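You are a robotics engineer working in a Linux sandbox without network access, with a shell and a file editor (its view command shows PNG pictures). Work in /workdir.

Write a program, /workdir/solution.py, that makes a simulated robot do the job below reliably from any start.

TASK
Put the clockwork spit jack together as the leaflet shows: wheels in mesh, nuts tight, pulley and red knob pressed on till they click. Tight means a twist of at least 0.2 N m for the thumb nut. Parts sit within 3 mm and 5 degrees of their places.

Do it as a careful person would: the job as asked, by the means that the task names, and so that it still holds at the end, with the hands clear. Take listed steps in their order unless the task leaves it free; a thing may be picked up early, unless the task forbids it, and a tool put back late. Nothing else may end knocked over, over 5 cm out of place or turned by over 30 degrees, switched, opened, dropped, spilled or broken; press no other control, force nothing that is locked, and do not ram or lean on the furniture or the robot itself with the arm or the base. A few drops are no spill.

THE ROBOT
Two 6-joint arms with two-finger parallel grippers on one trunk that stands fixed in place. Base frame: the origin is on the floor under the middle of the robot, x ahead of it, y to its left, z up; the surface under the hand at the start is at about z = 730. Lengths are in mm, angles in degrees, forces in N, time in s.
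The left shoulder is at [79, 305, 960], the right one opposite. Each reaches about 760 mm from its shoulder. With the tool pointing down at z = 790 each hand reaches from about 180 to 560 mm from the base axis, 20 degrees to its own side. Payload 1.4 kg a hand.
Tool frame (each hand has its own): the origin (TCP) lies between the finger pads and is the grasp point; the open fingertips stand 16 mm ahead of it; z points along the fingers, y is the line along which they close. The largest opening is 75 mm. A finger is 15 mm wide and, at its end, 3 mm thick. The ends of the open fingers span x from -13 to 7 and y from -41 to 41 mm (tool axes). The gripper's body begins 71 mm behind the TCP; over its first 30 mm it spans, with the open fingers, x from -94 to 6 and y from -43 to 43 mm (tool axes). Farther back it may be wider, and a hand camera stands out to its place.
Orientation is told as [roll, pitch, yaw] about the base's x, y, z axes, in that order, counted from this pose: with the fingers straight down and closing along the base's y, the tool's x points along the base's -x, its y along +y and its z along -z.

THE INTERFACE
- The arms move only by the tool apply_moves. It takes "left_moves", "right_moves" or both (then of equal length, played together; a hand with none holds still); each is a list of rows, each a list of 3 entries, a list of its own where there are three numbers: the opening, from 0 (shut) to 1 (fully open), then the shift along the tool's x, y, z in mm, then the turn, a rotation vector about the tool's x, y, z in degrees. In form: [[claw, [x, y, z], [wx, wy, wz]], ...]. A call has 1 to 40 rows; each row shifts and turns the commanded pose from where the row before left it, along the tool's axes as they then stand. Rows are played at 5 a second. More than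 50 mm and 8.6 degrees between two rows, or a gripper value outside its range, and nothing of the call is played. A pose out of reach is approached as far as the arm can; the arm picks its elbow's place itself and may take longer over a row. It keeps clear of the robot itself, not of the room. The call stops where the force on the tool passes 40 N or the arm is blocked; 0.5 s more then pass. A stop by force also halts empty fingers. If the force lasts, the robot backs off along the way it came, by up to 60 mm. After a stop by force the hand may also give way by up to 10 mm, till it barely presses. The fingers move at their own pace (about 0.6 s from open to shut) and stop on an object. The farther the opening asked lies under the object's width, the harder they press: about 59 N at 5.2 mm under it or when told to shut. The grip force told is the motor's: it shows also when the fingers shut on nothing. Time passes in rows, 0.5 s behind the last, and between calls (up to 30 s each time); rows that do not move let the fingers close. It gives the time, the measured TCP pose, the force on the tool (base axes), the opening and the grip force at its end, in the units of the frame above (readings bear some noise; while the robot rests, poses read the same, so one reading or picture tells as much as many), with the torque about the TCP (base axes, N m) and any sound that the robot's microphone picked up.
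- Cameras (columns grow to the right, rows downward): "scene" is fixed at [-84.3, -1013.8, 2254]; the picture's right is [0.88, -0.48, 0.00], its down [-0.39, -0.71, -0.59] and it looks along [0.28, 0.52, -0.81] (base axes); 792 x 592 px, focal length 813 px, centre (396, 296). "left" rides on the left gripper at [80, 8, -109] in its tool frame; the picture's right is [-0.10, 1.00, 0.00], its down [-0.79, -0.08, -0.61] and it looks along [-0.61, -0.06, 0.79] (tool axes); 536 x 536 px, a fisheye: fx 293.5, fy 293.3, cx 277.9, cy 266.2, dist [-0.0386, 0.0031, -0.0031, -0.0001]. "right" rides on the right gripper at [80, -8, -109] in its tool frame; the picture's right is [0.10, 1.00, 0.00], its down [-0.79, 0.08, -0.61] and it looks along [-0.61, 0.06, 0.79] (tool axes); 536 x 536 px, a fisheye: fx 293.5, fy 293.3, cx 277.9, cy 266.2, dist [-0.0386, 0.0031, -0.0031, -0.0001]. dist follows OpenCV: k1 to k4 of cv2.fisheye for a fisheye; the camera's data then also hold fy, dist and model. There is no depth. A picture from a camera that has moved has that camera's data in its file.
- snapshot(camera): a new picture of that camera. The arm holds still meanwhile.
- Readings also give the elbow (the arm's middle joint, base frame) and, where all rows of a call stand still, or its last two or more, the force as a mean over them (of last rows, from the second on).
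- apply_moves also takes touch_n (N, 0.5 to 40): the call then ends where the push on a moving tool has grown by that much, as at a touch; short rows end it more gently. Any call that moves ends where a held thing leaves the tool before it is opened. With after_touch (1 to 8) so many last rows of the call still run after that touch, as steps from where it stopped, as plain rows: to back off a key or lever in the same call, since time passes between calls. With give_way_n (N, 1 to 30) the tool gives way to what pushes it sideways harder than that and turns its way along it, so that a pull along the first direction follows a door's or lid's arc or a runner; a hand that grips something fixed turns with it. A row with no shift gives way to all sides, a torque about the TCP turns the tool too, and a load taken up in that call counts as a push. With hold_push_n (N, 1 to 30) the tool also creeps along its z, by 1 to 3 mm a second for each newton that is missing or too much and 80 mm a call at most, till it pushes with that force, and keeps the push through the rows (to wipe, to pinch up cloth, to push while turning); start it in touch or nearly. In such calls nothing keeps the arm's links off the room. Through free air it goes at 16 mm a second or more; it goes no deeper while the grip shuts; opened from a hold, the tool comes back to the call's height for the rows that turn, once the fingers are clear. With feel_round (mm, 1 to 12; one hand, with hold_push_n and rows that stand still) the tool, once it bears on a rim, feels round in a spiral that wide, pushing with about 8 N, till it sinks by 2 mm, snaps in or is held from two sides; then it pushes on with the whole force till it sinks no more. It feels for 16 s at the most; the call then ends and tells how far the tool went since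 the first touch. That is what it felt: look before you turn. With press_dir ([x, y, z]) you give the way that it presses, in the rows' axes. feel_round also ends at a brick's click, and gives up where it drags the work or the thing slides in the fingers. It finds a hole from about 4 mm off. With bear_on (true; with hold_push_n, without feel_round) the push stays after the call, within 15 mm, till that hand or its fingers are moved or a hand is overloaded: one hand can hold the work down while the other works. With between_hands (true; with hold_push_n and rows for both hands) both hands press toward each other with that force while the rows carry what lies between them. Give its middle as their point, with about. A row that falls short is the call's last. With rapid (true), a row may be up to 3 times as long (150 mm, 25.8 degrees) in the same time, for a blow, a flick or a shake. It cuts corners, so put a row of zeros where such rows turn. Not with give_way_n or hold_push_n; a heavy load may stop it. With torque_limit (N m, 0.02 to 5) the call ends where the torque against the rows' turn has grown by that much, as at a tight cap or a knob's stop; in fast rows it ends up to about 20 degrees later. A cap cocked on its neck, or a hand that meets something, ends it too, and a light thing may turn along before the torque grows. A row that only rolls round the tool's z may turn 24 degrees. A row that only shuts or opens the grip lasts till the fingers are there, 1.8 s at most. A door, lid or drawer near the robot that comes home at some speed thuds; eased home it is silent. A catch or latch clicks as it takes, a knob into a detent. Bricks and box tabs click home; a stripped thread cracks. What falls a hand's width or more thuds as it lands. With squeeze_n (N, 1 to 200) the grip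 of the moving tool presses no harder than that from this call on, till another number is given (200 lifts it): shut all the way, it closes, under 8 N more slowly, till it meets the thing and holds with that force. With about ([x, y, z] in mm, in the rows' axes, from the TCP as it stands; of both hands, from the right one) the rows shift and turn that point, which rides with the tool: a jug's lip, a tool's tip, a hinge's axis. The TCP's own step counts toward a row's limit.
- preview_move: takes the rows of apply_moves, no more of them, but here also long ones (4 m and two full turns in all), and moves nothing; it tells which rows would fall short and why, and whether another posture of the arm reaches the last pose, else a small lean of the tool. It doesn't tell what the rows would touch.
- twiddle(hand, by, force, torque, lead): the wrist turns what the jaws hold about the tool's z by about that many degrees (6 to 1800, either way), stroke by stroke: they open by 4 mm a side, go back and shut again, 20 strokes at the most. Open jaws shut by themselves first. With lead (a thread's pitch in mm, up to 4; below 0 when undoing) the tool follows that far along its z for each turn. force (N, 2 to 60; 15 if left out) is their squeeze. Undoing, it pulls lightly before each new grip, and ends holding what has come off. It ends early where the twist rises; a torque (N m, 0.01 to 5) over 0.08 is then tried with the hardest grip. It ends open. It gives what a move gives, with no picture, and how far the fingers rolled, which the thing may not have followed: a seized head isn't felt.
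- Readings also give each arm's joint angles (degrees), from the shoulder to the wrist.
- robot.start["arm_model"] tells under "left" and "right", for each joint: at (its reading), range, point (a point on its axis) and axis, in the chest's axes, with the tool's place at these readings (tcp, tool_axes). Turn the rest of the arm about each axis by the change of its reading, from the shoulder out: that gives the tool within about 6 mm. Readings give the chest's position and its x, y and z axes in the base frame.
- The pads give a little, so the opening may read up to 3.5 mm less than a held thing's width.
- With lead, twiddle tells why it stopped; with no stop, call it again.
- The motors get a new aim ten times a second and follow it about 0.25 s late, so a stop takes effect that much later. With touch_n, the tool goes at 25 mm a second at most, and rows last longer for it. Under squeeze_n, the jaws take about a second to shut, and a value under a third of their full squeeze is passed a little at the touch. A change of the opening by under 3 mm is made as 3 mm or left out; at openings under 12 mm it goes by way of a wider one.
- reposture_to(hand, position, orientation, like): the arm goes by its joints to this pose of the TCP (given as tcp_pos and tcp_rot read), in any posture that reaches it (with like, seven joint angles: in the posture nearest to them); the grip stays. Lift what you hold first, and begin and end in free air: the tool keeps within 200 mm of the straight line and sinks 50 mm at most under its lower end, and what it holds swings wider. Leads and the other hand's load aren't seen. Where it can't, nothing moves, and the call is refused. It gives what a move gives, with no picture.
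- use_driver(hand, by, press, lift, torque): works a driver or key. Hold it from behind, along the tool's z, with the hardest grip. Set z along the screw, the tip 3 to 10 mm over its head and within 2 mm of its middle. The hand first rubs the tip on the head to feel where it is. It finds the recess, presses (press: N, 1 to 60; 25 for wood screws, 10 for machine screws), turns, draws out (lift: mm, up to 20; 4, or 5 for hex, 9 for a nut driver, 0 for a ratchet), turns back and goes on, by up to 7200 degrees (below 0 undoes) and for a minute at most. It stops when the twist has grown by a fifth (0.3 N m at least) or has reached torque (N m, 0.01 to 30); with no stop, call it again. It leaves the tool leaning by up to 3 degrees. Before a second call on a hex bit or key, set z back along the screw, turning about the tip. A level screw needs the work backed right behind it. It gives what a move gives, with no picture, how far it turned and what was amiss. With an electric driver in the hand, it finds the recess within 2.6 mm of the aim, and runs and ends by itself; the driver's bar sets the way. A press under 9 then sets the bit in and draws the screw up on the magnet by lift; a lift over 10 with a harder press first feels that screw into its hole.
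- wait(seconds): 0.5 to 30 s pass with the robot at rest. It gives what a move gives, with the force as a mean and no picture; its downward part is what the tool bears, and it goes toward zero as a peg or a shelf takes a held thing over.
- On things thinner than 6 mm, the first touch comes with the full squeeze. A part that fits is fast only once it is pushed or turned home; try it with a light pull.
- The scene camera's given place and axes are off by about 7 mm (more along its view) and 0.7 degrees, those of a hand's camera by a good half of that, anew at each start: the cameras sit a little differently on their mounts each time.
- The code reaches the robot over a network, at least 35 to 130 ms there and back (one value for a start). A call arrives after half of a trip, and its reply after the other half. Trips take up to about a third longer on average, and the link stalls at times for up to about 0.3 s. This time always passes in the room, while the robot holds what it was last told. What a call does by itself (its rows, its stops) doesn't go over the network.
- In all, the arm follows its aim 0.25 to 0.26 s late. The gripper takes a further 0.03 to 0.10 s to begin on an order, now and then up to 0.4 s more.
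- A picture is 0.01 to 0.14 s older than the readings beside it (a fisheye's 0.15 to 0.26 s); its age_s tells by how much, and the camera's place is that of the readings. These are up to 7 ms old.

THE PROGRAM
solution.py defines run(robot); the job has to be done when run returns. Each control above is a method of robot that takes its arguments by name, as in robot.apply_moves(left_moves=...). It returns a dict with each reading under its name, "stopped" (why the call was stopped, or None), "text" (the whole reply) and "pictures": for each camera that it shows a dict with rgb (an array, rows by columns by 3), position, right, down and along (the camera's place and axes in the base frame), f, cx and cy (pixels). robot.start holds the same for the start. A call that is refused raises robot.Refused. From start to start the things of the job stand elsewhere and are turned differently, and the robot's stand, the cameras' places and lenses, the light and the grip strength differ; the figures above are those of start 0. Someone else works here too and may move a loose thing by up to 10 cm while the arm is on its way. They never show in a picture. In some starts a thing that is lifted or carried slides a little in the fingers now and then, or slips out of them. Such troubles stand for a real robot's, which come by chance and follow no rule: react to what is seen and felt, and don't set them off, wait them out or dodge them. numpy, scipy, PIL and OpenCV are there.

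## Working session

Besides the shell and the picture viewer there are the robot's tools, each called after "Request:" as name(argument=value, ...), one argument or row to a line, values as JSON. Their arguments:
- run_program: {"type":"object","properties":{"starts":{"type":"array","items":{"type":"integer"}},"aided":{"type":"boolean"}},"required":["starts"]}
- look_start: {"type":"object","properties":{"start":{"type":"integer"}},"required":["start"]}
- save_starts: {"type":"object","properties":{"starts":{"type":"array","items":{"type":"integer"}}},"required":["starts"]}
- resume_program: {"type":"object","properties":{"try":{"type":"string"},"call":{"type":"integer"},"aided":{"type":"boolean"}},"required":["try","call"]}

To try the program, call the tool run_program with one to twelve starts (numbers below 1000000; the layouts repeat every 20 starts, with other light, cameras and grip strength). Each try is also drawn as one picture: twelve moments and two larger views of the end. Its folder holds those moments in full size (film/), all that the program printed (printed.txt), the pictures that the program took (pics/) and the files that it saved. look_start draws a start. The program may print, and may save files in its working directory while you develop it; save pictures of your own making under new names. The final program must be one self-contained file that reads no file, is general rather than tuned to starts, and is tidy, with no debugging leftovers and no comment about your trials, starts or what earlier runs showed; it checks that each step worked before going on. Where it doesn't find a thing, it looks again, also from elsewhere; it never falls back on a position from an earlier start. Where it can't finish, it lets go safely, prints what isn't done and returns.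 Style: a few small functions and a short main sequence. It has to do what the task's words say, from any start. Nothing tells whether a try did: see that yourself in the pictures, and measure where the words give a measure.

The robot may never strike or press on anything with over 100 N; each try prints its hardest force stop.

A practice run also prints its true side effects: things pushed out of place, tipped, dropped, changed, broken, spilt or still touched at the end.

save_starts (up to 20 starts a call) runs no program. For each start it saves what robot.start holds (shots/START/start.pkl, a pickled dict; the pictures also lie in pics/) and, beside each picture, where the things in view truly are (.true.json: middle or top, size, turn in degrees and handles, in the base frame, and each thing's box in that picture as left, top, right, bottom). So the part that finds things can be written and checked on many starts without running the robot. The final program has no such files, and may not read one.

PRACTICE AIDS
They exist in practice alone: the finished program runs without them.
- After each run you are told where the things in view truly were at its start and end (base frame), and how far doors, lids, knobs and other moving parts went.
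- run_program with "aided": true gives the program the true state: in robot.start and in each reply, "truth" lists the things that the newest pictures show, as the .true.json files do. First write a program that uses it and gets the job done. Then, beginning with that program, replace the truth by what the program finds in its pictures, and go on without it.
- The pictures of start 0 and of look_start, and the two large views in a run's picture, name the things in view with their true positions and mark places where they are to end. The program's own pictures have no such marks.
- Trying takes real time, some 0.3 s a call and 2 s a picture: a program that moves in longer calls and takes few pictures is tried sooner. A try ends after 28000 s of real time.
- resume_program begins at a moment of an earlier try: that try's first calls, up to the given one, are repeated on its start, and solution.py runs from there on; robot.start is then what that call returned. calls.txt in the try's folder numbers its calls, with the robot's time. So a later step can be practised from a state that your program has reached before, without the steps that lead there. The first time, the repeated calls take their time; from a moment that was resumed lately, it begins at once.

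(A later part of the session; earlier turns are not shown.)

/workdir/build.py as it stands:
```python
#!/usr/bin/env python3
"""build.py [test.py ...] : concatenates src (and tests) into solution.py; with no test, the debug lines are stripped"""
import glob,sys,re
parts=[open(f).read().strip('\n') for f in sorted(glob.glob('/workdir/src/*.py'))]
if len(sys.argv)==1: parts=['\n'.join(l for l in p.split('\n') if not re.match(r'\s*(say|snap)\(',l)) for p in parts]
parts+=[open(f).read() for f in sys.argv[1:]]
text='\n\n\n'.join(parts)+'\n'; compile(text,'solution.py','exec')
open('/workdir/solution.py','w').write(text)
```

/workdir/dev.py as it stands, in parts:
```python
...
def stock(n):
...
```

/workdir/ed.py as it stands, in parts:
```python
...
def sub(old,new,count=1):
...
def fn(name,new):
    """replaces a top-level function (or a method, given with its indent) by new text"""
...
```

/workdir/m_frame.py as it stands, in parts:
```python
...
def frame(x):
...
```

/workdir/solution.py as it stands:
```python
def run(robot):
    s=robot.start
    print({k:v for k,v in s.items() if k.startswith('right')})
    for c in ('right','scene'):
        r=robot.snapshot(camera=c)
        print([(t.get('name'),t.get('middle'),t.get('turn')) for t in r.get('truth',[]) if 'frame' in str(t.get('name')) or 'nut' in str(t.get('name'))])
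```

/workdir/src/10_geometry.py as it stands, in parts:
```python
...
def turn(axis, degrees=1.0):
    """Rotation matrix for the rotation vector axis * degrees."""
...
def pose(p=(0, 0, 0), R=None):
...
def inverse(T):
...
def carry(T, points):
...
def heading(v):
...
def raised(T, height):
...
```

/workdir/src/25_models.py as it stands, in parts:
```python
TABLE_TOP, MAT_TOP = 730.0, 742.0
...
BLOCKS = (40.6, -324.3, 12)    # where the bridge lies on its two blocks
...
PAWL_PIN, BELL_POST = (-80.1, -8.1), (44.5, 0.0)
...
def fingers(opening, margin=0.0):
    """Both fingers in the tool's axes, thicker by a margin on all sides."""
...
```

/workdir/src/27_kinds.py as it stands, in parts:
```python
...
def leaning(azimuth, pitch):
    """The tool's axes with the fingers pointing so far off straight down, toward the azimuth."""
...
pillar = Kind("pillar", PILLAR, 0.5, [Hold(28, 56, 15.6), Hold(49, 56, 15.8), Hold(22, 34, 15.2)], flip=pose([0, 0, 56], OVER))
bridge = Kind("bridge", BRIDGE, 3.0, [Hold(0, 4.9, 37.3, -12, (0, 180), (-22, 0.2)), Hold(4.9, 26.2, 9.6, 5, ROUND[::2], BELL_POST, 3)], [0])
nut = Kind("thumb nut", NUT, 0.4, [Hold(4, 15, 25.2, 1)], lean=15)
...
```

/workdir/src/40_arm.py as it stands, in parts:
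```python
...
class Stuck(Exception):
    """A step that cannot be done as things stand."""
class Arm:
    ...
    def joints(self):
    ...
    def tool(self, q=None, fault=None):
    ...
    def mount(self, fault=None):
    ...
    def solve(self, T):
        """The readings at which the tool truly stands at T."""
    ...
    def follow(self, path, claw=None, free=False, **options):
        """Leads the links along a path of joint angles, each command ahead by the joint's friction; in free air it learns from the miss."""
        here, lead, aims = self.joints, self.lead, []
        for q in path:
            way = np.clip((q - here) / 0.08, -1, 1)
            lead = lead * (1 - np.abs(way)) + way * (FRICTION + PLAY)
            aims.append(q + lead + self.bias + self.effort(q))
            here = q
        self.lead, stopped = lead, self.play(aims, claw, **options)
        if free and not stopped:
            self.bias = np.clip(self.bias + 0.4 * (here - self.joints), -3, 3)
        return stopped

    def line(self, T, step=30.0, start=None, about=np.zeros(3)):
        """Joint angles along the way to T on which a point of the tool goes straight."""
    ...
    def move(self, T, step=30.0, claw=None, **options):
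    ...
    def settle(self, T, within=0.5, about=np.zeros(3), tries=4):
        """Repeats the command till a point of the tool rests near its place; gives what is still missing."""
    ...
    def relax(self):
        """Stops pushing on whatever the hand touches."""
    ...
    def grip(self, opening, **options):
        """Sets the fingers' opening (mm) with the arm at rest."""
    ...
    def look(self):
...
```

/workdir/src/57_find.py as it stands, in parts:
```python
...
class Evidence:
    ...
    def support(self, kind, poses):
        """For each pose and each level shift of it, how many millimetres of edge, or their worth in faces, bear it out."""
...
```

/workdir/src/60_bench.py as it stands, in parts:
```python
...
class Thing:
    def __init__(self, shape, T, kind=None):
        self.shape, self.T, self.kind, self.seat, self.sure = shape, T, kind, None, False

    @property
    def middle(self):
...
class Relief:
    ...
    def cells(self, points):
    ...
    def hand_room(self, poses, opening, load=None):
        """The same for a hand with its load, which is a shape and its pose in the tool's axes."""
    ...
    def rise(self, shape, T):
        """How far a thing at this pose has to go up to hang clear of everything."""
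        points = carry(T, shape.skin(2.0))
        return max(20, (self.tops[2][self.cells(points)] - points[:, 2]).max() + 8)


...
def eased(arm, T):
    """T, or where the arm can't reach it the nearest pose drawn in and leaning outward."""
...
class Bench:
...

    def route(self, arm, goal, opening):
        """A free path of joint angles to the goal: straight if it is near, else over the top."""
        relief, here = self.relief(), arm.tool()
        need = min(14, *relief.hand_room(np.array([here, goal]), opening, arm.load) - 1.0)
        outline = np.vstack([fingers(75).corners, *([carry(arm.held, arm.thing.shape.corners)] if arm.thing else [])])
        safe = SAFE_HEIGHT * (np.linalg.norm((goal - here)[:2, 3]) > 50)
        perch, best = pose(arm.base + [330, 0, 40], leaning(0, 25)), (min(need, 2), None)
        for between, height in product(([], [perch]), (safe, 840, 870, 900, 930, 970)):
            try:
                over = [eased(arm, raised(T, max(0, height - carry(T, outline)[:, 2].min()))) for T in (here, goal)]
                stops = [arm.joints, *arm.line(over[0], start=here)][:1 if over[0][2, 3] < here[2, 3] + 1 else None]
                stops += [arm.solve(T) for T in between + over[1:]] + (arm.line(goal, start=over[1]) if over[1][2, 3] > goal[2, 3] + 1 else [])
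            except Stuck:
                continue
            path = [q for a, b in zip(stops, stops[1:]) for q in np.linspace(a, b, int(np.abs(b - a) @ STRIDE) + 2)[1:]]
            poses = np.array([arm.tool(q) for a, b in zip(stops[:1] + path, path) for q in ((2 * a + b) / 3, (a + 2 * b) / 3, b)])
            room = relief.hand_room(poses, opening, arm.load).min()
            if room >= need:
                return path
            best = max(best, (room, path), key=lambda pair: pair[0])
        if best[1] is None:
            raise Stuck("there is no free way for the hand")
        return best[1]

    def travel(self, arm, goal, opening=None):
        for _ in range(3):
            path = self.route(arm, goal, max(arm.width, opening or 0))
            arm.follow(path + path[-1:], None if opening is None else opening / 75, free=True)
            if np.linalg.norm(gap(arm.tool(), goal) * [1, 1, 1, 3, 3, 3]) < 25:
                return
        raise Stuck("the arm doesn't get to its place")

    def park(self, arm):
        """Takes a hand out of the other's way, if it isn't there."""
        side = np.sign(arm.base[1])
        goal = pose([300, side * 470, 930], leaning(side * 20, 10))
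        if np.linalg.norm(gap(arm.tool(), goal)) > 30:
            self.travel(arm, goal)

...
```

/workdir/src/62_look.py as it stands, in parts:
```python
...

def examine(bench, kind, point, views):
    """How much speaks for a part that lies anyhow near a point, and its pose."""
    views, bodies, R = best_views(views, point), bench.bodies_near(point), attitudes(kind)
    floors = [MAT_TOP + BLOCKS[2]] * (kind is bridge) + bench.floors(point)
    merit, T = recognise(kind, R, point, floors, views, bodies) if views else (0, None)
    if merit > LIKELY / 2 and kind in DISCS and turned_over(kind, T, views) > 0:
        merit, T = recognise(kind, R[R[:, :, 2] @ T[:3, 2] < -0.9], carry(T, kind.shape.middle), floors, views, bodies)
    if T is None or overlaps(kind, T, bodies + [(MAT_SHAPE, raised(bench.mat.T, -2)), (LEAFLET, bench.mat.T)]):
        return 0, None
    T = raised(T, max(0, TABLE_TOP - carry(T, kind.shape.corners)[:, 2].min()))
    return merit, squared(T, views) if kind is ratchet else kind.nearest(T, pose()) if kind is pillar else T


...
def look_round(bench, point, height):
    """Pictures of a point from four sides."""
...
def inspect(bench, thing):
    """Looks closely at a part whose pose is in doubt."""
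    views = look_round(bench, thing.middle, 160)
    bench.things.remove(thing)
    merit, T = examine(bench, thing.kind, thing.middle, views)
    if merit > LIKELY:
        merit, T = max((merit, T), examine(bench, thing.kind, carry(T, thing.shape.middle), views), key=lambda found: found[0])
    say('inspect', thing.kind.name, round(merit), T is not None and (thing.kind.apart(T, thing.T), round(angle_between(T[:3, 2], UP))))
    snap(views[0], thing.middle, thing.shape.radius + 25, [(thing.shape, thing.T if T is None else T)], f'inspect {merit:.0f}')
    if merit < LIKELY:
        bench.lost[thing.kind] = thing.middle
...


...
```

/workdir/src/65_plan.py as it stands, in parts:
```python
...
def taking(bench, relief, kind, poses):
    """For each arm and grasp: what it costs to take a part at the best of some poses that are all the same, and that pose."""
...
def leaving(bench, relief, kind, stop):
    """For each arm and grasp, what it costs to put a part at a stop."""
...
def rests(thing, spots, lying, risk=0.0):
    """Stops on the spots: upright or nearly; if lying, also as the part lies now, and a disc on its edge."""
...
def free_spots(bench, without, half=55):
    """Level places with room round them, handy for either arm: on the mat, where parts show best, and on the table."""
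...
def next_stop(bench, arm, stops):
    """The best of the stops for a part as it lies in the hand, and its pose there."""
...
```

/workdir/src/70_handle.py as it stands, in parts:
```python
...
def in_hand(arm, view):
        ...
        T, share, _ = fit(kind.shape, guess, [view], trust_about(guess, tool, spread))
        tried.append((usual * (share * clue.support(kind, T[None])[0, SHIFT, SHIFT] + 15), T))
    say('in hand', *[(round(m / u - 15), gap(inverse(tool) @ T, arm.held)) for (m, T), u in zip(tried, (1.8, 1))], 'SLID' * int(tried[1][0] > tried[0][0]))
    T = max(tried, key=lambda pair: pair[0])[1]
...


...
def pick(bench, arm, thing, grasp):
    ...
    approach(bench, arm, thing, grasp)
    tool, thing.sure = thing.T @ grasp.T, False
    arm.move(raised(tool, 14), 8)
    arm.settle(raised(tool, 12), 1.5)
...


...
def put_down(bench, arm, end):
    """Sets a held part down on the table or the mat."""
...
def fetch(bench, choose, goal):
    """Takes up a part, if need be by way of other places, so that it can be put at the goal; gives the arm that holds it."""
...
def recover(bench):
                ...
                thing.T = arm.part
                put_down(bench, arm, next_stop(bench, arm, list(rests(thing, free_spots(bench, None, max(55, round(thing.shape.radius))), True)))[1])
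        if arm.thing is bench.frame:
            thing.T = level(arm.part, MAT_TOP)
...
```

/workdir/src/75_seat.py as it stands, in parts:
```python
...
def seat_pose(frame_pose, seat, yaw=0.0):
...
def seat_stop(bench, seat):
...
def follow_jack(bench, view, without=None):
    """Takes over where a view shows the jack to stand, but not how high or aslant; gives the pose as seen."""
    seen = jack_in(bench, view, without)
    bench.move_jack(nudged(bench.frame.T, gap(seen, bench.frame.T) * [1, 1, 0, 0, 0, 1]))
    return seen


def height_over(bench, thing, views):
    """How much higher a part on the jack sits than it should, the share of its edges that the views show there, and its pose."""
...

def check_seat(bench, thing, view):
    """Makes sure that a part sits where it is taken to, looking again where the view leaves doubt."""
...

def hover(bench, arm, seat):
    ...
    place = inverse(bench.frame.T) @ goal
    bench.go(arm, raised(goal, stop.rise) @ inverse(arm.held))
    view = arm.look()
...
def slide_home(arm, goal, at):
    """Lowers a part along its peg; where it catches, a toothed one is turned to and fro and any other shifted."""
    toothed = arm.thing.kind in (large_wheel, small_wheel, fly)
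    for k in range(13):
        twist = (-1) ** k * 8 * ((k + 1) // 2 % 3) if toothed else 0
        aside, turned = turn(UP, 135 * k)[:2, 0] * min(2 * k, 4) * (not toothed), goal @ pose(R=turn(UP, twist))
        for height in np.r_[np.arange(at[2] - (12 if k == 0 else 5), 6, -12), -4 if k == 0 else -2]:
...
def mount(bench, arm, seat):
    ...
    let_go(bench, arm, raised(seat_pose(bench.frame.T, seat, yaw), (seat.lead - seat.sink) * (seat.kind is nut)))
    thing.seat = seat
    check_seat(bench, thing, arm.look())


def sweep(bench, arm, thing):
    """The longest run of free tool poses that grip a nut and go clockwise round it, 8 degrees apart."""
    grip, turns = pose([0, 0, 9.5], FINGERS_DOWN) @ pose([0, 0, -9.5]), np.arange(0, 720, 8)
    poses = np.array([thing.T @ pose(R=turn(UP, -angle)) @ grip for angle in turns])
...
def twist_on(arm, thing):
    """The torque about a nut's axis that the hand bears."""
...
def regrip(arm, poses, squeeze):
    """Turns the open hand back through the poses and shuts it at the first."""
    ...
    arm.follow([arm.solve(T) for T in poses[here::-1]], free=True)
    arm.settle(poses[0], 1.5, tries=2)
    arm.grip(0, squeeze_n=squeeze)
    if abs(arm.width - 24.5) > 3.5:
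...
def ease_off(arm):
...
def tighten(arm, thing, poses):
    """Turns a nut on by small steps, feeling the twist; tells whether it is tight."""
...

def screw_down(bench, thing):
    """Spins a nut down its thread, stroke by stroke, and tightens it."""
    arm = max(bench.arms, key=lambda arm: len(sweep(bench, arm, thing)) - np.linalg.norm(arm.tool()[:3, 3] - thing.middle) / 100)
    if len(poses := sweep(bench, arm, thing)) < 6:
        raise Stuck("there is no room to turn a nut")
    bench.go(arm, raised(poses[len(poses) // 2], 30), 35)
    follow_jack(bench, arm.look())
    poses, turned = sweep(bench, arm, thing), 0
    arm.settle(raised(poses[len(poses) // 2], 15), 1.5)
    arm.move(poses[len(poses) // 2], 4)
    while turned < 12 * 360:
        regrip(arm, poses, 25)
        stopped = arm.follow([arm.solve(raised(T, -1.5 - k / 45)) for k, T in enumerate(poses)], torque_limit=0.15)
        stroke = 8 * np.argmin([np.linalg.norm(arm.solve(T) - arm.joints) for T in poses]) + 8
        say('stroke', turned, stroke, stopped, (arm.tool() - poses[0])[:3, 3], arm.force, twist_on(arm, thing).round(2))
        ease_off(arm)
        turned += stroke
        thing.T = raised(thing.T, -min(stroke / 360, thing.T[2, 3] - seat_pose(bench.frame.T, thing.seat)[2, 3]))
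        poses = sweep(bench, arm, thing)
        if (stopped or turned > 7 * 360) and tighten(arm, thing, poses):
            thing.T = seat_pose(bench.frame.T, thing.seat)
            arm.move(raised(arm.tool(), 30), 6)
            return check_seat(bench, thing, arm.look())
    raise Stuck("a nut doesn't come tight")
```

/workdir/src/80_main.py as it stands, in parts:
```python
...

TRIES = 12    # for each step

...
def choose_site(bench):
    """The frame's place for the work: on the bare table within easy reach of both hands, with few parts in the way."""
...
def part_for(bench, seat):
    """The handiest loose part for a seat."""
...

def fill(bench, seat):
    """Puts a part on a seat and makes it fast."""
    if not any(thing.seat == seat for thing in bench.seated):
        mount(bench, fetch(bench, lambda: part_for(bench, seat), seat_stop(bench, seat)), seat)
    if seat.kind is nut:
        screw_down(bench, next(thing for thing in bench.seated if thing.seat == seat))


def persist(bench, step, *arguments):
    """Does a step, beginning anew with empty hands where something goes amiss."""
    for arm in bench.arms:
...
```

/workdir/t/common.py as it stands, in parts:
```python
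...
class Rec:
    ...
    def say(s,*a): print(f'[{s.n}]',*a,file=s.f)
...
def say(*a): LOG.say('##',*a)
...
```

```bash
cd /workdir; cat > _e.py <<'EOF'
from ed import *
sub('''        if free and not stopped:
            self.bias = np.clip(self.bias + 0.4 * (here - self.joints), -3, 3)
''','''        if free and not stopped and np.linalg.norm(gap(self.tool(), self.tool(here))[:3]) < 15:
            self.bias = np.clip(self.bias + 0.4 * (here - self.joints), -1.5, 1.5)
''')
fn('    route','''
    def route(self, arm, goal, opening):
        """A free path of joint angles to the goal: straight if it is near, else over the top."""
        relief, ends = self.relief(), np.array([arm.tool(), goal])
        outline = np.vstack([fingers(75).corners, *([carry(arm.held, arm.thing.shape.corners)] if arm.thing else [])])
        safe, tight = SAFE_HEIGHT * (np.linalg.norm(gap(*ends)[:2]) > 50), relief.hand_room(ends, opening, arm.load) - 1.0
        perch, best = pose(arm.base + [330, 0, 40], leaning(0, 25)), (-np.inf, None)
        for between, height in product(([], [perch]), (safe, 840, 870, 900, 930, 970)):
            try:
                over = [eased(arm, raised(T, max(0, height - carry(T, outline)[:, 2].min()))) for T in ends]
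                stops = [arm.joints, *arm.line(over[0], start=ends[0])][:1 if over[0][2, 3] < ends[0, 2, 3] + 1 else None]
                stops += [arm.solve(T) for T in between + over[1:]] + (arm.line(goal, start=over[1]) if over[1][2, 3] > goal[2, 3] + 1 else [])
            except Stuck:
                continue
            path = [q for a, b in zip(stops, stops[1:]) for q in np.linspace(a, b, int(np.abs(b - a) @ STRIDE) + 2)[1:]]
            poses = np.array([arm.tool(q) for a, b in zip(stops[:1] + path, path) for q in ((2 * a + b) / 3, (a + 2 * b) / 3, b)])
            aside = np.linalg.norm((poses[:, None] - ends)[:, :, :2] * [40, 40, 40, 1], axis=(2, 3))
            room = relief.hand_room(poses, opening, arm.load)
            spare = (room - np.minimum((tight + 0.3 * aside).min(1), 14)).min()    # only near its ends may the way be as tight as they are
            if spare >= 0:
                return path
            if room.min() >= min(*tight, 2):
                best = max(best, (spare, path), key=lambda pair: pair[0])
        say('route', tight, round(best[0], 1))
        if best[1] is None:
            raise Stuck("there is no free way for the hand")
        return best[1]
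''')
fn('    travel','''
    def travel(self, arm, goal, opening=None):
        arm.bias = 0.3 * arm.bias
        for rise in 0, 30, 60:
            if rise:
                say('TROUBLE travel', gap(arm.tool(), goal))
                arm.relax()
                arm.move(eased(arm, raised(arm.tool(), rise)), 10)
            path = self.route(arm, goal, max(arm.width, opening or 0))
            arm.follow(path + path[-1:], None if opening is None else opening / 75, free=True)
            if np.linalg.norm(gap(arm.tool(), goal) * [1, 1, 1, 3, 3, 3]) < 25:
                return
        raise Stuck("the arm doesn't get to its place")
''')
sub('''        return max(20, (self.tops[2][self.cells(points)] - points[:, 2]).max() + 8)''','''        return max(20, (self.tops[2][self.cells(points)] - points[:, 2]).max() + 8)''')
sub('''    bench.go(arm, raised(goal, stop.rise) @ inverse(arm.held))''','''    bench.go(arm, eased(arm, raised(goal, stop.rise + 6) @ inverse(arm.held)))''')
sub('''Hold(4.9, 26.2, 9.6, 5, ROUND[::2], BELL_POST, 3)''','''Hold(4.9, 26.2, 9.6, 5, (80, 90, 100, 260, 270, 280), BELL_POST, 3)''')
sub('''    """Lowers a part along its peg; where it catches, a toothed one is turned to and fro and any other shifted."""
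    toothed = arm.thing.kind in (large_wheel, small_wheel, fly)
    for k in range(13):
        twist = (-1) ** k * 8 * ((k + 1) // 2 % 3) if toothed else 0
''','''    """Lowers a part along its peg; where it catches, a toothed one is turned to and fro and any other shifted."""
    toothed = arm.thing.kind in (large_wheel, small_wheel, fly)
    for k in range(13):
        twist = (-1) ** k * ((k + 1) // 2 % 3) * (8 if toothed else 1.5 if arm.thing.kind is bridge else 0)
''')
sub('''    """Takes over where a view shows the jack to stand, but not how high or aslant; gives the pose as seen."""''','''    """Takes over where a view shows the jack to stand, but not how aslant; gives the pose as seen."""''')
sub('''gap(seen, bench.frame.T) * [1, 1, 0, 0, 0, 1]''','''gap(seen, bench.frame.T) * [1, 1, 1, 0, 0, 1]''')
sub('''        tried.append((usual * (share * clue.support(kind, T[None])[0, SHIFT, SHIFT] + 15), T))
    say('in hand', *[(round(m / u - 15),''','''        tried.append((usual * (share * max(clue.support(kind, T[None])[0, SHIFT, SHIFT], 0) + 25), T))
    say('in hand', *[(round(m / u - 25),''')
sub('TRIES = 12 ','TRIES = 8 ')
# origin
sub('''        self.shape, self.T, self.kind, self.seat, self.sure = shape, T, kind, None, False
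''','''        self.shape, self.T, self.kind, self.seat, self.sure = shape, T, kind, None, False
        self.origin = None    # where it lay before it was first taken up
''')
sub('''    tool, thing.sure = thing.T @ grasp.T, False
''','''    tool, thing.sure, thing.origin = thing.T @ grasp.T, False, thing.T if thing.origin is None else thing.origin
''')
sub('''                put_down(bench, arm, next_stop(bench, arm, list(rests(thing, free_spots(bench, None, max(55, round(thing.shape.radius))), True)))[1])
''','''                spots = free_spots(bench, None, max(55, round(thing.shape.radius))) * (thing.kind is not bridge)
                put_down(bench, arm, next_stop(bench, arm, [*rests(thing, spots, True), Stop(thing.origin[None], REGRASP, 25, False)])[1])
''')
# examine floors
sub('''def examine(bench, kind, point, views):
    """How much speaks for a part that lies anyhow near a point, and its pose."""''','''def examine(bench, kind, point, views, floors=()):
    """How much speaks for a part that lies anyhow near a point, on the table or at one of the given heights, and its pose."""''')
sub('''    floors = [MAT_TOP + BLOCKS[2]] * (kind is bridge) + bench.floors(point)''','''    floors = [*floors, *[MAT_TOP + BLOCKS[2]] * (kind is bridge), *bench.floors(point)]''')
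sub('''    views = look_round(bench, thing.middle, 160)
    bench.things.remove(thing)
    merit, T = examine(bench, thing.kind, thing.middle, views)
    if merit > LIKELY:
        merit, T = max((merit, T), examine(bench, thing.kind, carry(T, thing.shape.middle), views), key=lambda found: found[0])
''','''    views, low = look_round(bench, thing.middle, 160), carry(thing.T, thing.shape.corners)[:, 2].min()
    floors = [low] * int(low > MAT_TOP + 5)
    bench.things.remove(thing)
    merit, T = examine(bench, thing.kind, thing.middle, views, floors)
    if merit > LIKELY:
        merit, T = max((merit, T), examine(bench, thing.kind, carry(T, thing.shape.middle), views, floors), key=lambda found: found[0])
''')
fn('check_seat','''
def check_seat(bench, thing, views):
    """Makes sure that a part sits where it is taken to, looking again where the views leave doubt; a nut is taken to be as high as it is seen."""
    height, share, T = height_over(bench, thing, views) if views else (0, 0, None)
    if height > HOME - 0.5 or share < 0.3:
        height, share, T = height_over(bench, thing, look_round(bench, thing.middle, 170))
    if share < 0.2:
        bench.things.remove(thing)
        bench.lost[thing.kind] = thing.middle
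        raise Stuck(f"the {thing.kind.name} isn't on its peg")
    if height > HOME:
        thing.T, thing.sure, thing.seat = T, True, thing.seat if thing.kind is nut else None
        raise Stuck(f"the {thing.kind.name} sits too high")
''')
sub('''    thing.seat = seat
    check_seat(bench, thing, arm.look())''','''    thing.seat = seat
    check_seat(bench, thing, [arm.look()])
    return thing''')
sub('''    grip, turns = pose([0, 0, 9.5], FINGERS_DOWN) @ pose([0, 0, -9.5]), np.arange(0, 720, 8)''','''    grip, turns = pose([0, 0, 22], FINGERS_DOWN), np.arange(0, 720, 8)''')
sub('''    arm.settle(poses[0], 1.5, tries=2)
    arm.grip(0, squeeze_n=squeeze)''','''    if np.linalg.norm(arm.settle(poses[0], 1.5, tries=2)) > 6:
        raise Stuck("the fingers don't get round the nut")
    arm.grip(0, squeeze_n=squeeze)''')
fn('screw_down','''
def screw_down(bench, thing):
    """Spins a nut down its thread, stroke by stroke, and tightens it."""
    arm = max(bench.arms, key=lambda arm: len(sweep(bench, arm, thing)) - np.linalg.norm(arm.tool()[:3, 3] - thing.middle) / 100)
    if len(poses := sweep(bench, arm, thing)) < 6:
        raise Stuck("there is no room to turn a nut")
    bench.go(arm, raised(poses[len(poses) // 2], 30), 35)
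    follow_jack(bench, arm.look())
    poses, turned, home = sweep(bench, arm, thing), 0, seat_pose(bench.frame.T, thing.seat)
    arm.settle(raised(poses[len(poses) // 2], 15), 1.5)
    arm.move(poses[len(poses) // 2], 4)
    while turned < 9 * 360:
        regrip(arm, poses, 25)
        stopped = arm.follow([arm.solve(raised(T, -1.5 * (turned < 360) - k / 45)) for k, T in enumerate(poses)], torque_limit=0.15)
        stroke = 8 * np.argmin([np.linalg.norm(arm.solve(T) - arm.joints) for T in poses]) + 8
        say('stroke', turned, stroke, stopped, (arm.tool() - poses[0])[:3, 3], arm.force, twist_on(arm, thing).round(2))
        ease_off(arm)
        turned += stroke
        thing.T = raised(thing.T, -min(stroke / 360, (thing.T - home)[2, 3]))
        poses = sweep(bench, arm, thing)
        if (stopped or turned > 7 * 360) and tighten(arm, thing, poses):
            thing.T = home
            arm.move(raised(arm.tool(), 30), 6)
            return check_seat(bench, thing, [arm.look()])
    arm.move(raised(arm.tool(), 30), 6)
    height, _, T = height_over(bench, thing, look_round(bench, thing.middle, 170))
    if height > 4.5:
        thing.T, thing.sure, thing.seat = T, False, None
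    raise Stuck("a nut doesn't come tight")
''')
fn('fill','''
def fill(bench, seat):
    """Puts a part on a seat and makes it fast."""
    if thing := next((thing for thing in bench.seated if thing.seat == seat), None):
        check_seat(bench, thing, [])
    else:
        thing = mount(bench, fetch(bench, lambda: part_for(bench, seat), seat_stop(bench, seat)), seat)
    if seat.kind is nut:
        screw_down(bench, thing)
''')
EOF
python3 _e.py; cat >> t/common.py <<'EOF'
_follow=Arm.follow
def follow_logged(s,path,claw=None,free=False,**o):
    q0,j0,lead0,bias0,aim0=s.q.copy(),s.joints.copy(),s.lead.copy(),s.bias.copy(),s.aim.copy()
    r=_follow(s,path,claw,free,**o)
    with open('arm.pk','ab') as f: pickle.dump((LOG.n,s.side,free,bool(r),q0,j0,lead0,bias0,aim0,np.array(path[-8:]),len(path),s.aim,s.lead,s.q,s.joints,s.thing and s.thing.kind.name,s.force,s.torque),f)
    return r
Arm.follow=follow_logged
EOF
cat v/g1.txt | grep -v "^  File \"/nix" | head -40; cat src/25_models.py | grep -n -i -E "nut|bridge|BLOCKS"
```

```text
Timeout (0:01:40)!
Thread 0x00007f601170a780 (most recent call first):
  File "/workdir/src/57_find.py", line 113 in support
  File "/workdir/src/57_find.py", line 128 in matches
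  File "/workdir/src/62_look.py", line 77 in guesses_from
  File "<string>", line 13 in <module>
  File "<string>", line 3 in <module>
13:BLOCKS = (40.6, -324.3, 12)    # where the bridge lies on its two blocks
19:DECK = PLATE + 56 + 4.9    # height of the bridge's top
42:BRIDGE = Shape(block(-102, -72.1, -51.8, 51.8, 0, 4.9, BRASS), block(-72.1, 104.3, -18.4, 18.9, 0, 4.9, BRASS),
46:NUT = Shape(lathe([7.4, 0, 7.4, 4], BRASS), lathe([12.6, 4, 12.6, 15], BRASS), hole(3, 15), hole(3.8, 0, facing=-1))
```

```bash
cd /workdir; export OMP_NUM_THREADS=1 OPENBLAS_NUM_THREADS=1; timeout 550 python3 dry.py 0 1 2 3 4 5 6 7 8 9 10 11 12 13 14 15 16 17 18 19 2>&1 | cut -c1-330; grep -v "^  File \"/nix" v/g1.txt | head -60
```

```text
0 24s site [280.   0.] | aside ratchet | yaw -90 | pillar T88l:1/1 T88l:1/1 T0l:0/0 
1 15s site [300.   0.] | yaw -88 | pillar T88l:2/2 T0l:0/0  | bridge T0r:1/6 
2 16s site [285.   0.] | yaw -90 | pillar T89l:2/1 T0l:0/1  | thumb nut T25l:1/1 T0l:1/0 
3 30s site [280.   0.] | yaw -89 | pillar T89l:1/1 T89l:3/1 T0l:0/0  | thumb nut T175r:2/1 T105r:1/1 T0r:1/1 
4 27s site [310.   0.] | yaw -90 | fly T81l:2/4 T0l:0/0  | pillar T88l:1/1 T88l:1/1 T90l:2/1 T0l:1/1  | bridge T0r:1/0 T0r:1/0  | pawl T0l:4/3 
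5 18s site [285.   0.] | aside thumb nut | yaw -92 | large wheel T59l:2/1 T0r:1/1  | ratchet T35l:1/4  | pawl T0l:2/5  | pulley T91r:1/1 T0r:1/1 
6 10s site [285.   0.] | yaw -90 | thumb nut T32l:1/1 T0l:1/1 
7 15s site [310.   0.] | yaw -121 | yaw -91 | spring barrel T0l:1/6  | bridge T0r:1/0 T0r:1/0  | thumb nut T87r:2/2 T0r:1/1 
8 21s site [310.   0.] | yaw -91 | pawl T0r:4/4  | red knob T99r:1/2 T99r:2/1 T0r:1/1 
9 13s site [280.   0.] | yaw -90 | pillar T89l:1/2 T0l:0/0 
10 16s site [305.   0.] | yaw -92 | ratchet T40l:1/2 T0l:1/1  | pawl T45r:1/0 T45r:2/1  | red knob T0r:6/1 
11 21s site [310.   0.] | yaw -91 | small wheel T0l:1/6  | bridge T0r:1/0 T0r:1/0  | pawl T15l:2/5  | key T101r:1/1 T101l:3/8^ T0l:1/0 
12 16s site [280.   0.] | aside thumb nut | yaw -91 | pillar T90l:2/1 T0l:0/1  | sweep 19
13 9s site [280.  60.] | yaw -88
14 18s site [310.   0.] | yaw -92 | key T100r:1/1 T100r:7/1^ T0r:0/0 
15 12s site [305.   0.] | frame T0l:1/5  | yaw 89 | bridge T0r:1/0 T0r:1/0  | thumb nut T29l:1/1 T0r:1/1  | pawl T0l:1/5 
16 15s site [310.   0.] | yaw -88 | thumb nut T91r:1/1 T0r:1/1  | thumb nut T92r:2/2^ T0r:1/1 
17 14s site [295.   0.] | yaw -89 | bridge T0r:1/0 T0r:1/0  | thumb nut T50l:1/0 T0r:1/2 
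18 17s site [310.   0.] | yaw -88 | key T101r:1/1 T101r:8/1^ T0l:1/0 
19 14s site [290.   0.] | yaw -91 | thumb nut T47r:1/0 T0r:1/1 
Timeout (0:01:40)!
Thread 0x00007f601170a780 (most recent call first):
  File "/workdir/src/57_find.py", line 113 in support
  File "/workdir/src/57_find.py", line 128 in matches
  File "/workdir/src/62_look.py", line 77 in guesses_from
  File "<string>", line 13 in <module>
  File "<string>", line 3 in <module>
Timeout (0:01:40)!
Thread 0x00007f601170a780 (most recent call first):
bash: line 265:  8742 Segmentation fault         timeout 900 python3 -X faulthandler -c "
import faulthandler,sys; faulthandler.dump_traceback_later(100,repeat=True)
sys.argv=['x','1']; exec(open('ghost.py').read())"

real	3m20.023s
user	3m19.361s
sys	0m0.301s
```

```bash
cd /workdir; export OMP_NUM_THREADS=1 OPENBLAS_NUM_THREADS=1; sed -n 36,46p src/25_models.py; cat > _s.py <<'EOF'
from dev import *
for n in (1,4,7,11,15,17,0,13):
    B,V,th=stock(n); br=[t for t in B.things if t.kind is bridge][0]
    site=choose_site(B); print(n,'bridge',br.T[:3,3],round(heading(br.T[:3,0])),'site',site[:2,3],round(heading(site[:3,0])))
    for yaw in (0,180):
        B.frame.T=site@pose(R=turn(UP,yaw)); goal=seat_stop(B,SEATS[7])
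        first,_=taking(B,B.relief(),bridge,br.T@bridge.twins); on=leaving(B,B.relief(br),bridge,goal); G=bridge.grasps*2
        for w in (37.3,9.6):
            idx=[i for i in range(len(G)) if G[i].width==w]; i=min(idx,key=lambda i:first[i]+on[i]); j=min(idx,key=lambda i:first[i])
            print('   ',yaw,w,'best',i//len(bridge.grasps),first[i].round(1),on[i].round(1),G[i].T[:3,2],'| pick',first[j].round(1),G[j].T[:3,2], 'nfeas',np.isfinite(first[idx]).sum())
EOF
python3 _s.py
```

```text
                    lathe([7.8, 31, 7.8, 55], BRASS), lathe([4.9, 55, 4.9, 69, 3.6, 71], STEEL))
SMALL_WHEEL = Shape(lathe([6.3, 0, 6.3, 34], STEEL), unseen(lathe([10.5, 26, 10.5, 32], STEEL)), *wheel(15, 19.3, 24, 34, 38),
                    lathe([7.8, 38, 7.8, 55], BRASS))
FLY = Shape(lathe([6.2, 0, 6.2, 43], STEEL), unseen(lathe([10.5, 33, 10.5, 40], STEEL)), lathe([6.2, 43, 6.2, 55], BRASS),
            block(6.2, 21.2, -0.9, 0.9, 43, 55, COPPER), block(-21.2, -6.2, -0.9, 0.9, 43, 55, COPPER))
PILLAR = Shape(lathe([7.9, 0, 7.9, 5, 6.3, 7, 6.3, 14, 7.6, 28, 6.3, 42, 6.3, 49, 7.9, 51, 7.9, 56], STEEL), hole(3.3, 56), hole(3.3, 0, facing=-1))
BRIDGE = Shape(block(-102, -72.1, -51.8, 51.8, 0, 4.9, BRASS), block(-72.1, 104.3, -18.4, 18.9, 0, 4.9, BRASS),
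               *[hole(3.5, 4.9, at) for at in STUDS], hole(4.5, 4.9, ARBOR), hole(5.9, 4.9, PINS[0]),
               lathe([2.5, 4.9, 2.5, 16.5, 1.3, 18], STEEL, PAWL_PIN, sides=12), lathe([4.8, 4.9, 4.8, 26.2], STEEL, BELL_POST, sides=12),
               lathe([2.9, 26.2, 2.9, 43.5, 1.5, 45.2], STEEL, BELL_POST, sides=12))
NUT = Shape(lathe([7.4, 0, 7.4, 4], BRASS), lathe([12.6, 4, 12.6, 15], BRASS), hole(3, 15), hole(3.8, 0, facing=-1))
1 bridge [ 582.26 -135.01  753.48] -88 site [300.   0.] -88
    0 37.3 best 1 2.9 6.0 [-0.64  0.   -0.77] | pick 2.9 [-0.64  0.   -0.77] nfeas 7
    0 9.6 best 0 inf inf [-0.06 -0.34 -0.94] | pick 4.8 [-0.06  0.34 -0.94] nfeas 47
    180 37.3 best 1 3.3 8.0 [-0.34  0.   -0.94] | pick 2.9 [-0.64  0.   -0.77] nfeas 7
    180 9.6 best 0 inf inf [-0.06 -0.34 -0.94] | pick 4.8 [-0.06  0.34 -0.94] nfeas 47
4 bridge [ 635.21 -394.98  753.88] -90 site [310.   0.] -90
    0 37.3 best 0 inf 8.4 [-0.34  0.   -0.94] | pick inf [-0.34  0.   -0.94] nfeas 0
    0 9.6 best 0 inf inf [-0.06 -0.34 -0.94] | pick 4.9 [ 0.09  0.49 -0.87] nfeas 26
    180 37.3 best 0 inf inf [-0.34  0.   -0.94] | pick inf [-0.34  0.   -0.94] nfeas 0
    180 9.6 best 0 inf inf [-0.06 -0.34 -0.94] | pick 4.9 [ 0.09  0.49 -0.87] nfeas 26
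7 bridge [ 613.37 -414.55  753.95] -91 site [310.   0.] -91
    0 37.3 best 0 inf 8.2 [-0.34  0.   -0.94] | pick inf [-0.34  0.   -0.94] nfeas 0
    0 9.6 best 0 inf inf [-0.06 -0.34 -0.94] | pick 4.9 [ 0.09  0.49 -0.87] nfeas 36
    180 37.3 best 0 inf inf [-0.34  0.   -0.94] | pick inf [-0.34  0.   -0.94] nfeas 0
    180 9.6 best 0 inf inf [-0.06 -0.34 -0.94] | pick 4.9 [ 0.09  0.49 -0.87] nfeas 36
11 bridge [ 627.29 -405.38  753.81] -91 site [310.   0.] -91
    0 37.3 best 0 inf 8.4 [-0.34  0.   -0.94] | pick inf [-0.34  0.   -0.94] nfeas 0
    0 9.6 best 0 inf inf [-0.06 -0.34 -0.94] | pick 4.9 [ 0.09  0.49 -0.87] nfeas 33
    180 37.3 best 0 inf inf [-0.34  0.   -0.94] | pick inf [-0.34  0.   -0.94] nfeas 0
    180 9.6 best 0 inf inf [-0.06 -0.34 -0.94] | pick 4.9 [ 0.09  0.49 -0.87] nfeas 33
15 bridge [ 592.8  -306.5   753.74] -91 site [305.   0.] -91
    0 37.3 best 0 inf 9.4 [-0.34  0.   -0.94] | pick inf [-0.34  0.   -0.94] nfeas 0
    0 9.6 best 0 inf inf [-0.06 -0.34 -0.94] | pick 4.8 [ 0.    0.34 -0.94] nfeas 43
    180 37.3 best 0 inf inf [-0.34  0.   -0.94] | pick inf [-0.34  0.   -0.94] nfeas 0
    180 9.6 best 0 inf inf [-0.06 -0.34 -0.94] | pick 4.8 [ 0.    0.34 -0.94] nfeas 43
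17 bridge [ 596.58 -141.12  753.38] -89 site [295.   0.] -89
    0 37.3 best 0 inf 8.5 [-0.34  0.   -0.94] | pick inf [-0.34  0.   -0.94] nfeas 0
    0 9.6 best 0 inf inf [-0.06 -0.34 -0.94] | pick 4.8 [-0.09  0.49 -0.87] nfeas 42
    180 37.3 best 0 inf inf [-0.34  0.   -0.94] | pick inf [-0.34  0.   -0.94] nfeas 0
    180 9.6 best 0 inf inf [-0.06 -0.34 -0.94] | pick 4.8 [-0.09  0.49 -0.87] nfeas 42
0 bridge [ 526.43 -445.86  753.81] -90 site [280.   0.] -90
    0 37.3 best 1 2.7 0.3 [-0.17  0.   -0.98] | pick 2.2 [ 0.17  0.   -0.98] nfeas 51
    0 9.6 best 1 6.8 0.7 [ 0.    0.17 -0.98] | pick 4.8 [ 0.06  0.34 -0.94] nfeas 56
    180 37.3 best 1 2.2 0.2 [ 0.17  0.   -0.98] | pick 2.2 [ 0.17  0.   -0.98] nfeas 51
    180 9.6 best 1 4.8 2.9 [ 0.03  0.17 -0.98] | pick 4.8 [ 0.06  0.34 -0.94] nfeas 56
13 bridge [ 553.14 -327.51  753.85] -88 site [280.  60.] -88
    0 37.3 best 1 2.3 0.3 [-0.17  0.   -0.98] | pick 2.2 [ 0.  0. -1.] nfeas 55
    0 9.6 best 1 6.8 0.7 [-0.03  0.17 -0.98] | pick 4.8 [ 0.06  0.34 -0.94] nfeas 60
    180 37.3 best 1 2.2 0.3 [ 0.17  0.   -0.98] | pick 2.2 [ 0.  0. -1.] nfeas 55
    180 9.6 best 1 4.9 1.9 [ 0.03  0.17 -0.98] | pick 4.8 [ 0.06  0.34 -0.94] nfeas 60
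```

```bash
cd /workdir; python3 build.py t/common.py; python3 -c "import ast;ast.parse(open('solution.py').read())"
```

```text
(no output)
```

Request:
run_program(
  starts=[4,7,10,11,12,15],
  aided=true,
)

```text
start 4: the program ran to its end; ended at 2932 s after 1022 calls; force stops 1, the hardest at 40 N; side effects: none; picture: runs/034_start4/film.png
truly, at the start (base frame, mm): jack frame middle [606.0, -73.0, 790.0], turned -90.0 degrees; spring barrel middle [629.0, 107.0, 769.0], turned 107.0 degrees; large wheel middle [569.0, 197.0, 777.0], turned -90.0 degrees; small wheel middle [564.0, 279.0, 769.0], turned -90.0 degrees; fan fly middle [472.0, 405.0, 739.0], turned 177.0 degrees; steel pillar middle [434.0, 45.0, 737.0], turned -92.0 degrees; steel pillar middle [633.0, 302.0, 770.0], turned 62.0 degrees; steel pillar middle [427.0, 284.0, 737.0], turned -89.0 degrees; brass bridge middle [634.0, -399.0, 776.0], turned -90.0 degrees; ratchet middle [491.0, 112.0, 746.0], turned -154.0 degrees; steel pawl middle [479.0, 301.0, 746.0], turned 157.0 degrees; winding key middle [508.0, -495.0, 763.0], turned -109.0 degrees; bronze bell middle [456.0, -49.0, 753.0], turned 115.0 degrees; thumb nut middle [543.0, -223.0, 749.0], turned 105.0 degrees; thumb nut middle [474.0, -131.0, 749.0], turned -5.0 degrees; thumb nut middle [520.0, -359.0, 749.0], turned -37.0 degrees
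truly, at the end (base frame, mm): jack frame middle [319.0, 3.0, 778.0], turned -92.0 degrees; spring barrel middle [321.0, 56.0, 771.0], turned 59.0 degrees; large wheel middle [328.0, 16.0, 779.0], turned 142.0 degrees; small wheel middle [312.0, -15.0, 770.0], turned 174.0 degrees; fan fly middle [349.0, -20.0, 771.0], turned -1.0 degrees; steel pillar middle [434.0, 45.0, 737.0], turned -92.0 degrees; steel pillar middle [633.0, 302.0, 770.0], turned 62.0 degrees; steel pillar middle [427.0, 284.0, 737.0], turned -89.0 degrees; brass bridge middle [634.0, -399.0, 776.0], turned -90.0 degrees; ratchet middle [491.0, 112.0, 746.0], turned -154.0 degrees; steel pawl middle [479.0, 301.0, 746.0], turned 157.0 degrees; winding key middle [508.0, -495.0, 763.0], turned -109.0 degrees; bronze bell middle [456.0, -49.0, 753.0], turned 115.0 degrees; thumb nut middle [543.0, -223.0, 749.0], turned 105.0 degrees; thumb nut middle [474.0, -131.0, 749.0], turned -5.0 degrees; thumb nut middle [520.0, -359.0, 749.0], turned -37.0 degrees
Not done, as no grasp brings the fly to its place: fly, pillar, pillar, pillar, bridge, thumb nut, thumb nut, thumb nut, ratchet, pawl, key, pulley, bell, red knob

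start 7: the program ran to its end; ended at 3061 s after 1487 calls; force stops 1, the hardest at 40 N; side effects: spit jack nut0 is still touched; picture: runs/034_start7/film.png
truly, at the start (base frame, mm): jack frame middle [641.0, -74.0, 790.0], turned 88.0 degrees; spring barrel middle [673.0, 123.0, 769.0], turned -6.0 degrees; large wheel middle [483.0, 195.0, 777.0], turned 94.0 degrees; small wheel middle [650.0, 276.0, 769.0], turned 128.0 degrees; fan fly middle [470.0, 340.0, 769.0], turned 171.0 degrees; steel pillar middle [646.0, 216.0, 770.0], turned -46.0 degrees; steel pillar middle [572.0, 290.0, 770.0], turned 47.0 degrees; steel pillar middle [466.0, 3.0, 770.0], turned 78.0 degrees; brass bridge middle [625.0, -407.0, 776.0], turned -90.0 degrees; ratchet middle [521.0, 292.0, 746.0], turned 101.0 degrees; steel pawl middle [485.0, -44.0, 746.0], turned 125.0 degrees; winding key middle [544.0, -152.0, 763.0], turned 94.0 degrees; bronze bell middle [476.0, -118.0, 757.0], turned -41.0 degrees; thumb nut middle [445.0, -274.0, 743.0], turned -87.0 degrees; thumb nut middle [539.0, -42.0, 749.0], turned -178.0 degrees; thumb nut middle [478.0, -220.0, 749.0], turned 28.0 degrees
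truly, at the end (base frame, mm): 
Not done, as the thumb nut doesn't find its peg: thumb nut, thumb nut, ratchet, pawl, key, pulley, bell, red knob

start 10: the program ran to its end; ended at 2273 s after 1067 calls; force stops 0; side effects: none; picture: runs/034_start10/film.png
truly, at the start (base frame, mm): jack frame middle [556.0, -84.0, 790.0], turned -90.0 degrees; spring barrel middle [618.0, 103.0, 769.0], turned 108.0 degrees; large wheel middle [603.0, 209.0, 777.0], turned 12.0 degrees; small wheel middle [432.0, 259.0, 769.0], turned -34.0 degrees; fan fly middle [576.0, 363.0, 758.0], turned -75.0 degrees; steel pillar middle [528.0, 207.0, 770.0], turned 39.0 degrees; steel pillar middle [480.0, 104.0, 770.0], turned -1.0 degrees; steel pillar middle [488.0, 189.0, 770.0], turned 127.0 degrees; brass bridge middle [584.0, -410.0, 776.0], turned -90.0 degrees; ratchet middle [413.0, 100.0, 743.0], turned 35.0 degrees; steel pawl middle [414.0, -109.0, 743.0], turned -176.0 degrees; winding key middle [406.0, -301.0, 751.0], turned 147.0 degrees; bronze bell middle [454.0, 16.0, 757.0], turned -159.0 degrees; thumb nut middle [409.0, -426.0, 740.0], turned 95.0 degrees; thumb nut middle [499.0, -292.0, 749.0], turned -124.0 degrees; thumb nut middle [462.0, -461.0, 749.0], turned -5.0 degrees
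truly, at the end (base frame, mm): jack frame middle [297.0, 6.0, 778.0], turned -89.0 degrees; spring barrel middle [296.0, 59.0, 771.0], turned 29.0 degrees; large wheel middle [305.0, 19.0, 779.0], turned -59.0 degrees; small wheel middle [290.0, -12.0, 770.0], turned -155.0 degrees; fan fly middle [303.0, -40.0, 771.0], turned -164.0 degrees; steel pillar middle [298.0, -83.0, 771.0], turned -11.0 degrees; steel pillar middle [335.0, 95.0, 771.0], turned -16.0 degrees; steel pillar middle [255.0, 94.0, 771.0], turned 38.0 degrees; brass bridge middle [297.0, 6.0, 821.0], turned -89.0 degrees; ratchet middle [296.0, 59.0, 808.0], turned 2.0 degrees; steel pawl middle [284.0, 79.0, 808.0], turned -114.0 degrees; winding key middle [296.0, 59.0, 834.0], turned -88.0 degrees; bronze bell middle [298.0, -38.0, 823.0], turned -149.0 degrees; thumb nut middle [255.0, 93.0, 811.0], turned 132.0 degrees; thumb nut middle [335.0, 95.0, 811.0], turned -157.0 degrees; thumb nut middle [298.0, -84.0, 811.0], turned 22.0 degrees

start 11: the program ran to its end; ended at 3268 s after 1039 calls; force stops 0; side effects: none; picture: runs/034_start11/film.png
truly, at the start (base frame, mm): jack frame middle [606.0, -73.0, 790.0], turned -90.0 degrees; spring barrel middle [589.0, 105.0, 769.0], turned -90.0 degrees; large wheel middle [544.0, 202.0, 777.0], turned -15.0 degrees; small wheel middle [671.0, 207.0, 769.0], turned -152.0 degrees; fan fly middle [642.0, 321.0, 769.0], turned 132.0 degrees; steel pillar middle [482.0, -120.0, 770.0], turned -23.0 degrees; steel pillar middle [521.0, 66.0, 770.0], turned -125.0 degrees; steel pillar middle [455.0, 67.0, 758.0], turned 74.0 degrees; brass bridge middle [634.0, -399.0, 776.0], turned -90.0 degrees; ratchet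 middle [519.0, 339.0, 746.0], turned -88.0 degrees; steel pawl middle [458.0, 117.0, 734.0], turned -81.0 degrees; winding key middle [438.0, -487.0, 736.0], turned -88.0 degrees; bronze bell middle [566.0, -243.0, 757.0], turned -90.0 degrees; thumb nut middle [497.0, 12.0, 749.0], turned 90.0 degrees; thumb nut middle [482.0, -61.0, 749.0], turned 180.0 degrees; thumb nut middle [499.0, -384.0, 749.0], turned -144.0 degrees
truly, at the end (base frame, mm): jack frame middle [322.0, 4.0, 778.0], turned -91.0 degrees; spring barrel middle [323.0, 57.0, 771.0], turned -146.0 degrees; large wheel middle [332.0, 17.0, 779.0], turned -70.0 degrees; small wheel middle [315.0, -14.0, 770.0], turned 108.0 degrees; fan fly middle [326.0, -43.0, 771.0], turned 16.0 degrees; steel pillar middle [346.0, -67.0, 771.0], turned -5.0 degrees; steel pillar middle [283.0, 93.0, 771.0], turned 152.0 degrees; steel pillar middle [363.0, 92.0, 771.0], turned 78.0 degrees; brass bridge middle [634.0, -399.0, 776.0], turned -90.0 degrees; ratchet middle [519.0, 339.0, 746.0], turned -88.0 degrees; steel pawl middle [458.0, 117.0, 734.0], turned -81.0 degrees; winding key middle [438.0, -487.0, 736.0], turned -88.0 degrees; bronze bell middle [566.0, -243.0, 757.0], turned -90.0 degrees; thumb nut middle [497.0, 12.0, 749.0], turned 90.0 degrees; thumb nut middle [482.0, -61.0, 749.0], turned 180.0 degrees; thumb nut middle [499.0, -384.0, 749.0], turned -144.0 degrees
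Not done, as the pillar isn't where it was: pillar, bridge, thumb nut, thumb nut, thumb nut, ratchet, pawl, key, pulley, bell, red knob

start 12: the program ran to its end; ended at 2727 s after 1159 calls; force stops 0; side effects: none; picture: runs/034_start12/film.png
truly, at the start (base frame, mm): jack frame middle [506.0, 77.0, 790.0], turned -90.0 degrees; spring barrel middle [551.0, 268.0, 769.0], turned -80.0 degrees; large wheel middle [389.0, 194.0, 777.0], turned -172.0 degrees; small wheel middle [477.0, 421.0, 769.0], turned 8.0 degrees; fan fly middle [541.0, 470.0, 769.0], turned -167.0 degrees; steel pillar middle [384.0, 297.0, 770.0], turned -72.0 degrees; steel pillar middle [413.0, 548.0, 737.0], turned -1.0 degrees; steel pillar middle [555.0, 512.0, 770.0], turned -9.0 degrees; brass bridge middle [534.0, -249.0, 776.0], turned -90.0 degrees; ratchet middle [391.0, 97.0, 746.0], turned -155.0 degrees; steel pawl middle [533.0, 422.0, 746.0], turned -47.0 degrees; winding key middle [445.0, -361.0, 763.0], turned 160.0 degrees; bronze bell middle [413.0, -108.0, 757.0], turned 85.0 degrees; thumb nut middle [359.0, -14.0, 740.0], turned -73.0 degrees; thumb nut middle [384.0, -174.0, 749.0], turned -150.0 degrees; thumb nut middle [397.0, 44.0, 749.0], turned 72.0 degrees
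truly, at the end (base frame, mm): jack frame middle [276.0, 8.0, 778.0], turned -90.0 degrees; spring barrel middle [276.0, 61.0, 771.0], turned -129.0 degrees; large wheel middle [285.0, 21.0, 779.0], turned 140.0 degrees; small wheel middle [269.0, -10.0, 770.0], turned -105.0 degrees; fan fly middle [281.0, -38.0, 771.0], turned 113.0 degrees; steel pillar middle [316.0, 97.0, 771.0], turned -110.0 degrees; steel pillar middle [236.0, 96.0, 771.0], turned -38.0 degrees; steel pillar middle [276.0, -81.0, 771.0], turned -121.0 degrees; brass bridge middle [276.0, 7.0, 821.0], turned -90.0 degrees; ratchet middle [276.0, 61.0, 808.0], turned 90.0 degrees; steel pawl middle [265.0, 80.0, 808.0], turned -114.0 degrees; winding key middle [276.0, 62.0, 834.0], turned -90.0 degrees; bronze bell middle [276.0, -36.0, 823.0], turned 108.0 degrees; thumb nut middle [276.0, -82.0, 811.0], turned -167.0 degrees; thumb nut middle [236.0, 96.0, 811.0], turned -101.0 degrees; thumb nut middle [316.0, 96.0, 811.0], turned 81.0 degrees

start 15: the program ran to its end; ended at 2212 s after 990 calls; force stops 0; side effects: none; picture: runs/034_start15/film.png
truly, at the start (base frame, mm): jack frame middle [565.0, 8.0, 790.0], turned 85.0 degrees; spring barrel middle [595.0, 195.0, 769.0], turned -5.0 degrees; large wheel middle [519.0, 297.0, 777.0], turned -90.0 degrees; small wheel middle [597.0, 472.0, 757.0], turned 24.0 degrees; fan fly middle [521.0, 229.0, 769.0], turned -141.0 degrees; steel pillar middle [603.0, 304.0, 770.0], turned -62.0 degrees; steel pillar middle [530.0, 147.0, 770.0], turned -8.0 degrees; steel pillar middle [598.0, 410.0, 770.0], turned 179.0 degrees; brass bridge middle [584.0, -299.0, 776.0], turned -90.0 degrees; ratchet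 middle [444.0, 64.0, 746.0], turned -165.0 degrees; steel pawl middle [436.0, 249.0, 746.0], turned 82.0 degrees; winding key middle [406.0, -249.0, 751.0], turned 7.0 degrees; bronze bell middle [516.0, -143.0, 757.0], turned -90.0 degrees; thumb nut middle [482.0, -275.0, 749.0], turned 53.0 degrees; thumb nut middle [408.0, -20.0, 740.0], turned 75.0 degrees; thumb nut middle [490.0, -381.0, 749.0], turned -147.0 degrees
truly, at the end (base frame, mm): jack frame middle [292.0, -1.0, 778.0], turned -90.0 degrees; spring barrel middle [292.0, 52.0, 771.0], turned -37.0 degrees; large wheel middle [302.0, 12.0, 779.0], turned -172.0 degrees; small wheel middle [285.0, -19.0, 770.0], turned -118.0 degrees; fan fly middle [298.0, -48.0, 771.0], turned 106.0 degrees; steel pillar middle [252.0, 87.0, 771.0], turned -175.0 degrees; steel pillar middle [332.0, 88.0, 771.0], turned 13.0 degrees; steel pillar middle [293.0, -90.0, 771.0], turned 92.0 degrees; brass bridge middle [292.0, -1.0, 821.0], turned -89.0 degrees; ratchet middle [292.0, 52.0, 808.0], turned 88.0 degrees; steel pawl middle [280.0, 73.0, 808.0], turned -115.0 degrees; winding key middle [292.0, 52.0, 834.0], turned 91.0 degrees; bronze bell middle [293.0, -44.0, 823.0], turned -59.0 degrees; thumb nut middle [252.0, 87.0, 811.0], turned 84.0 degrees; thumb nut middle [332.0, 87.0, 811.0], turned -57.0 degrees; thumb nut middle [293.0, -91.0, 811.0], turned -109.0 degrees
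```

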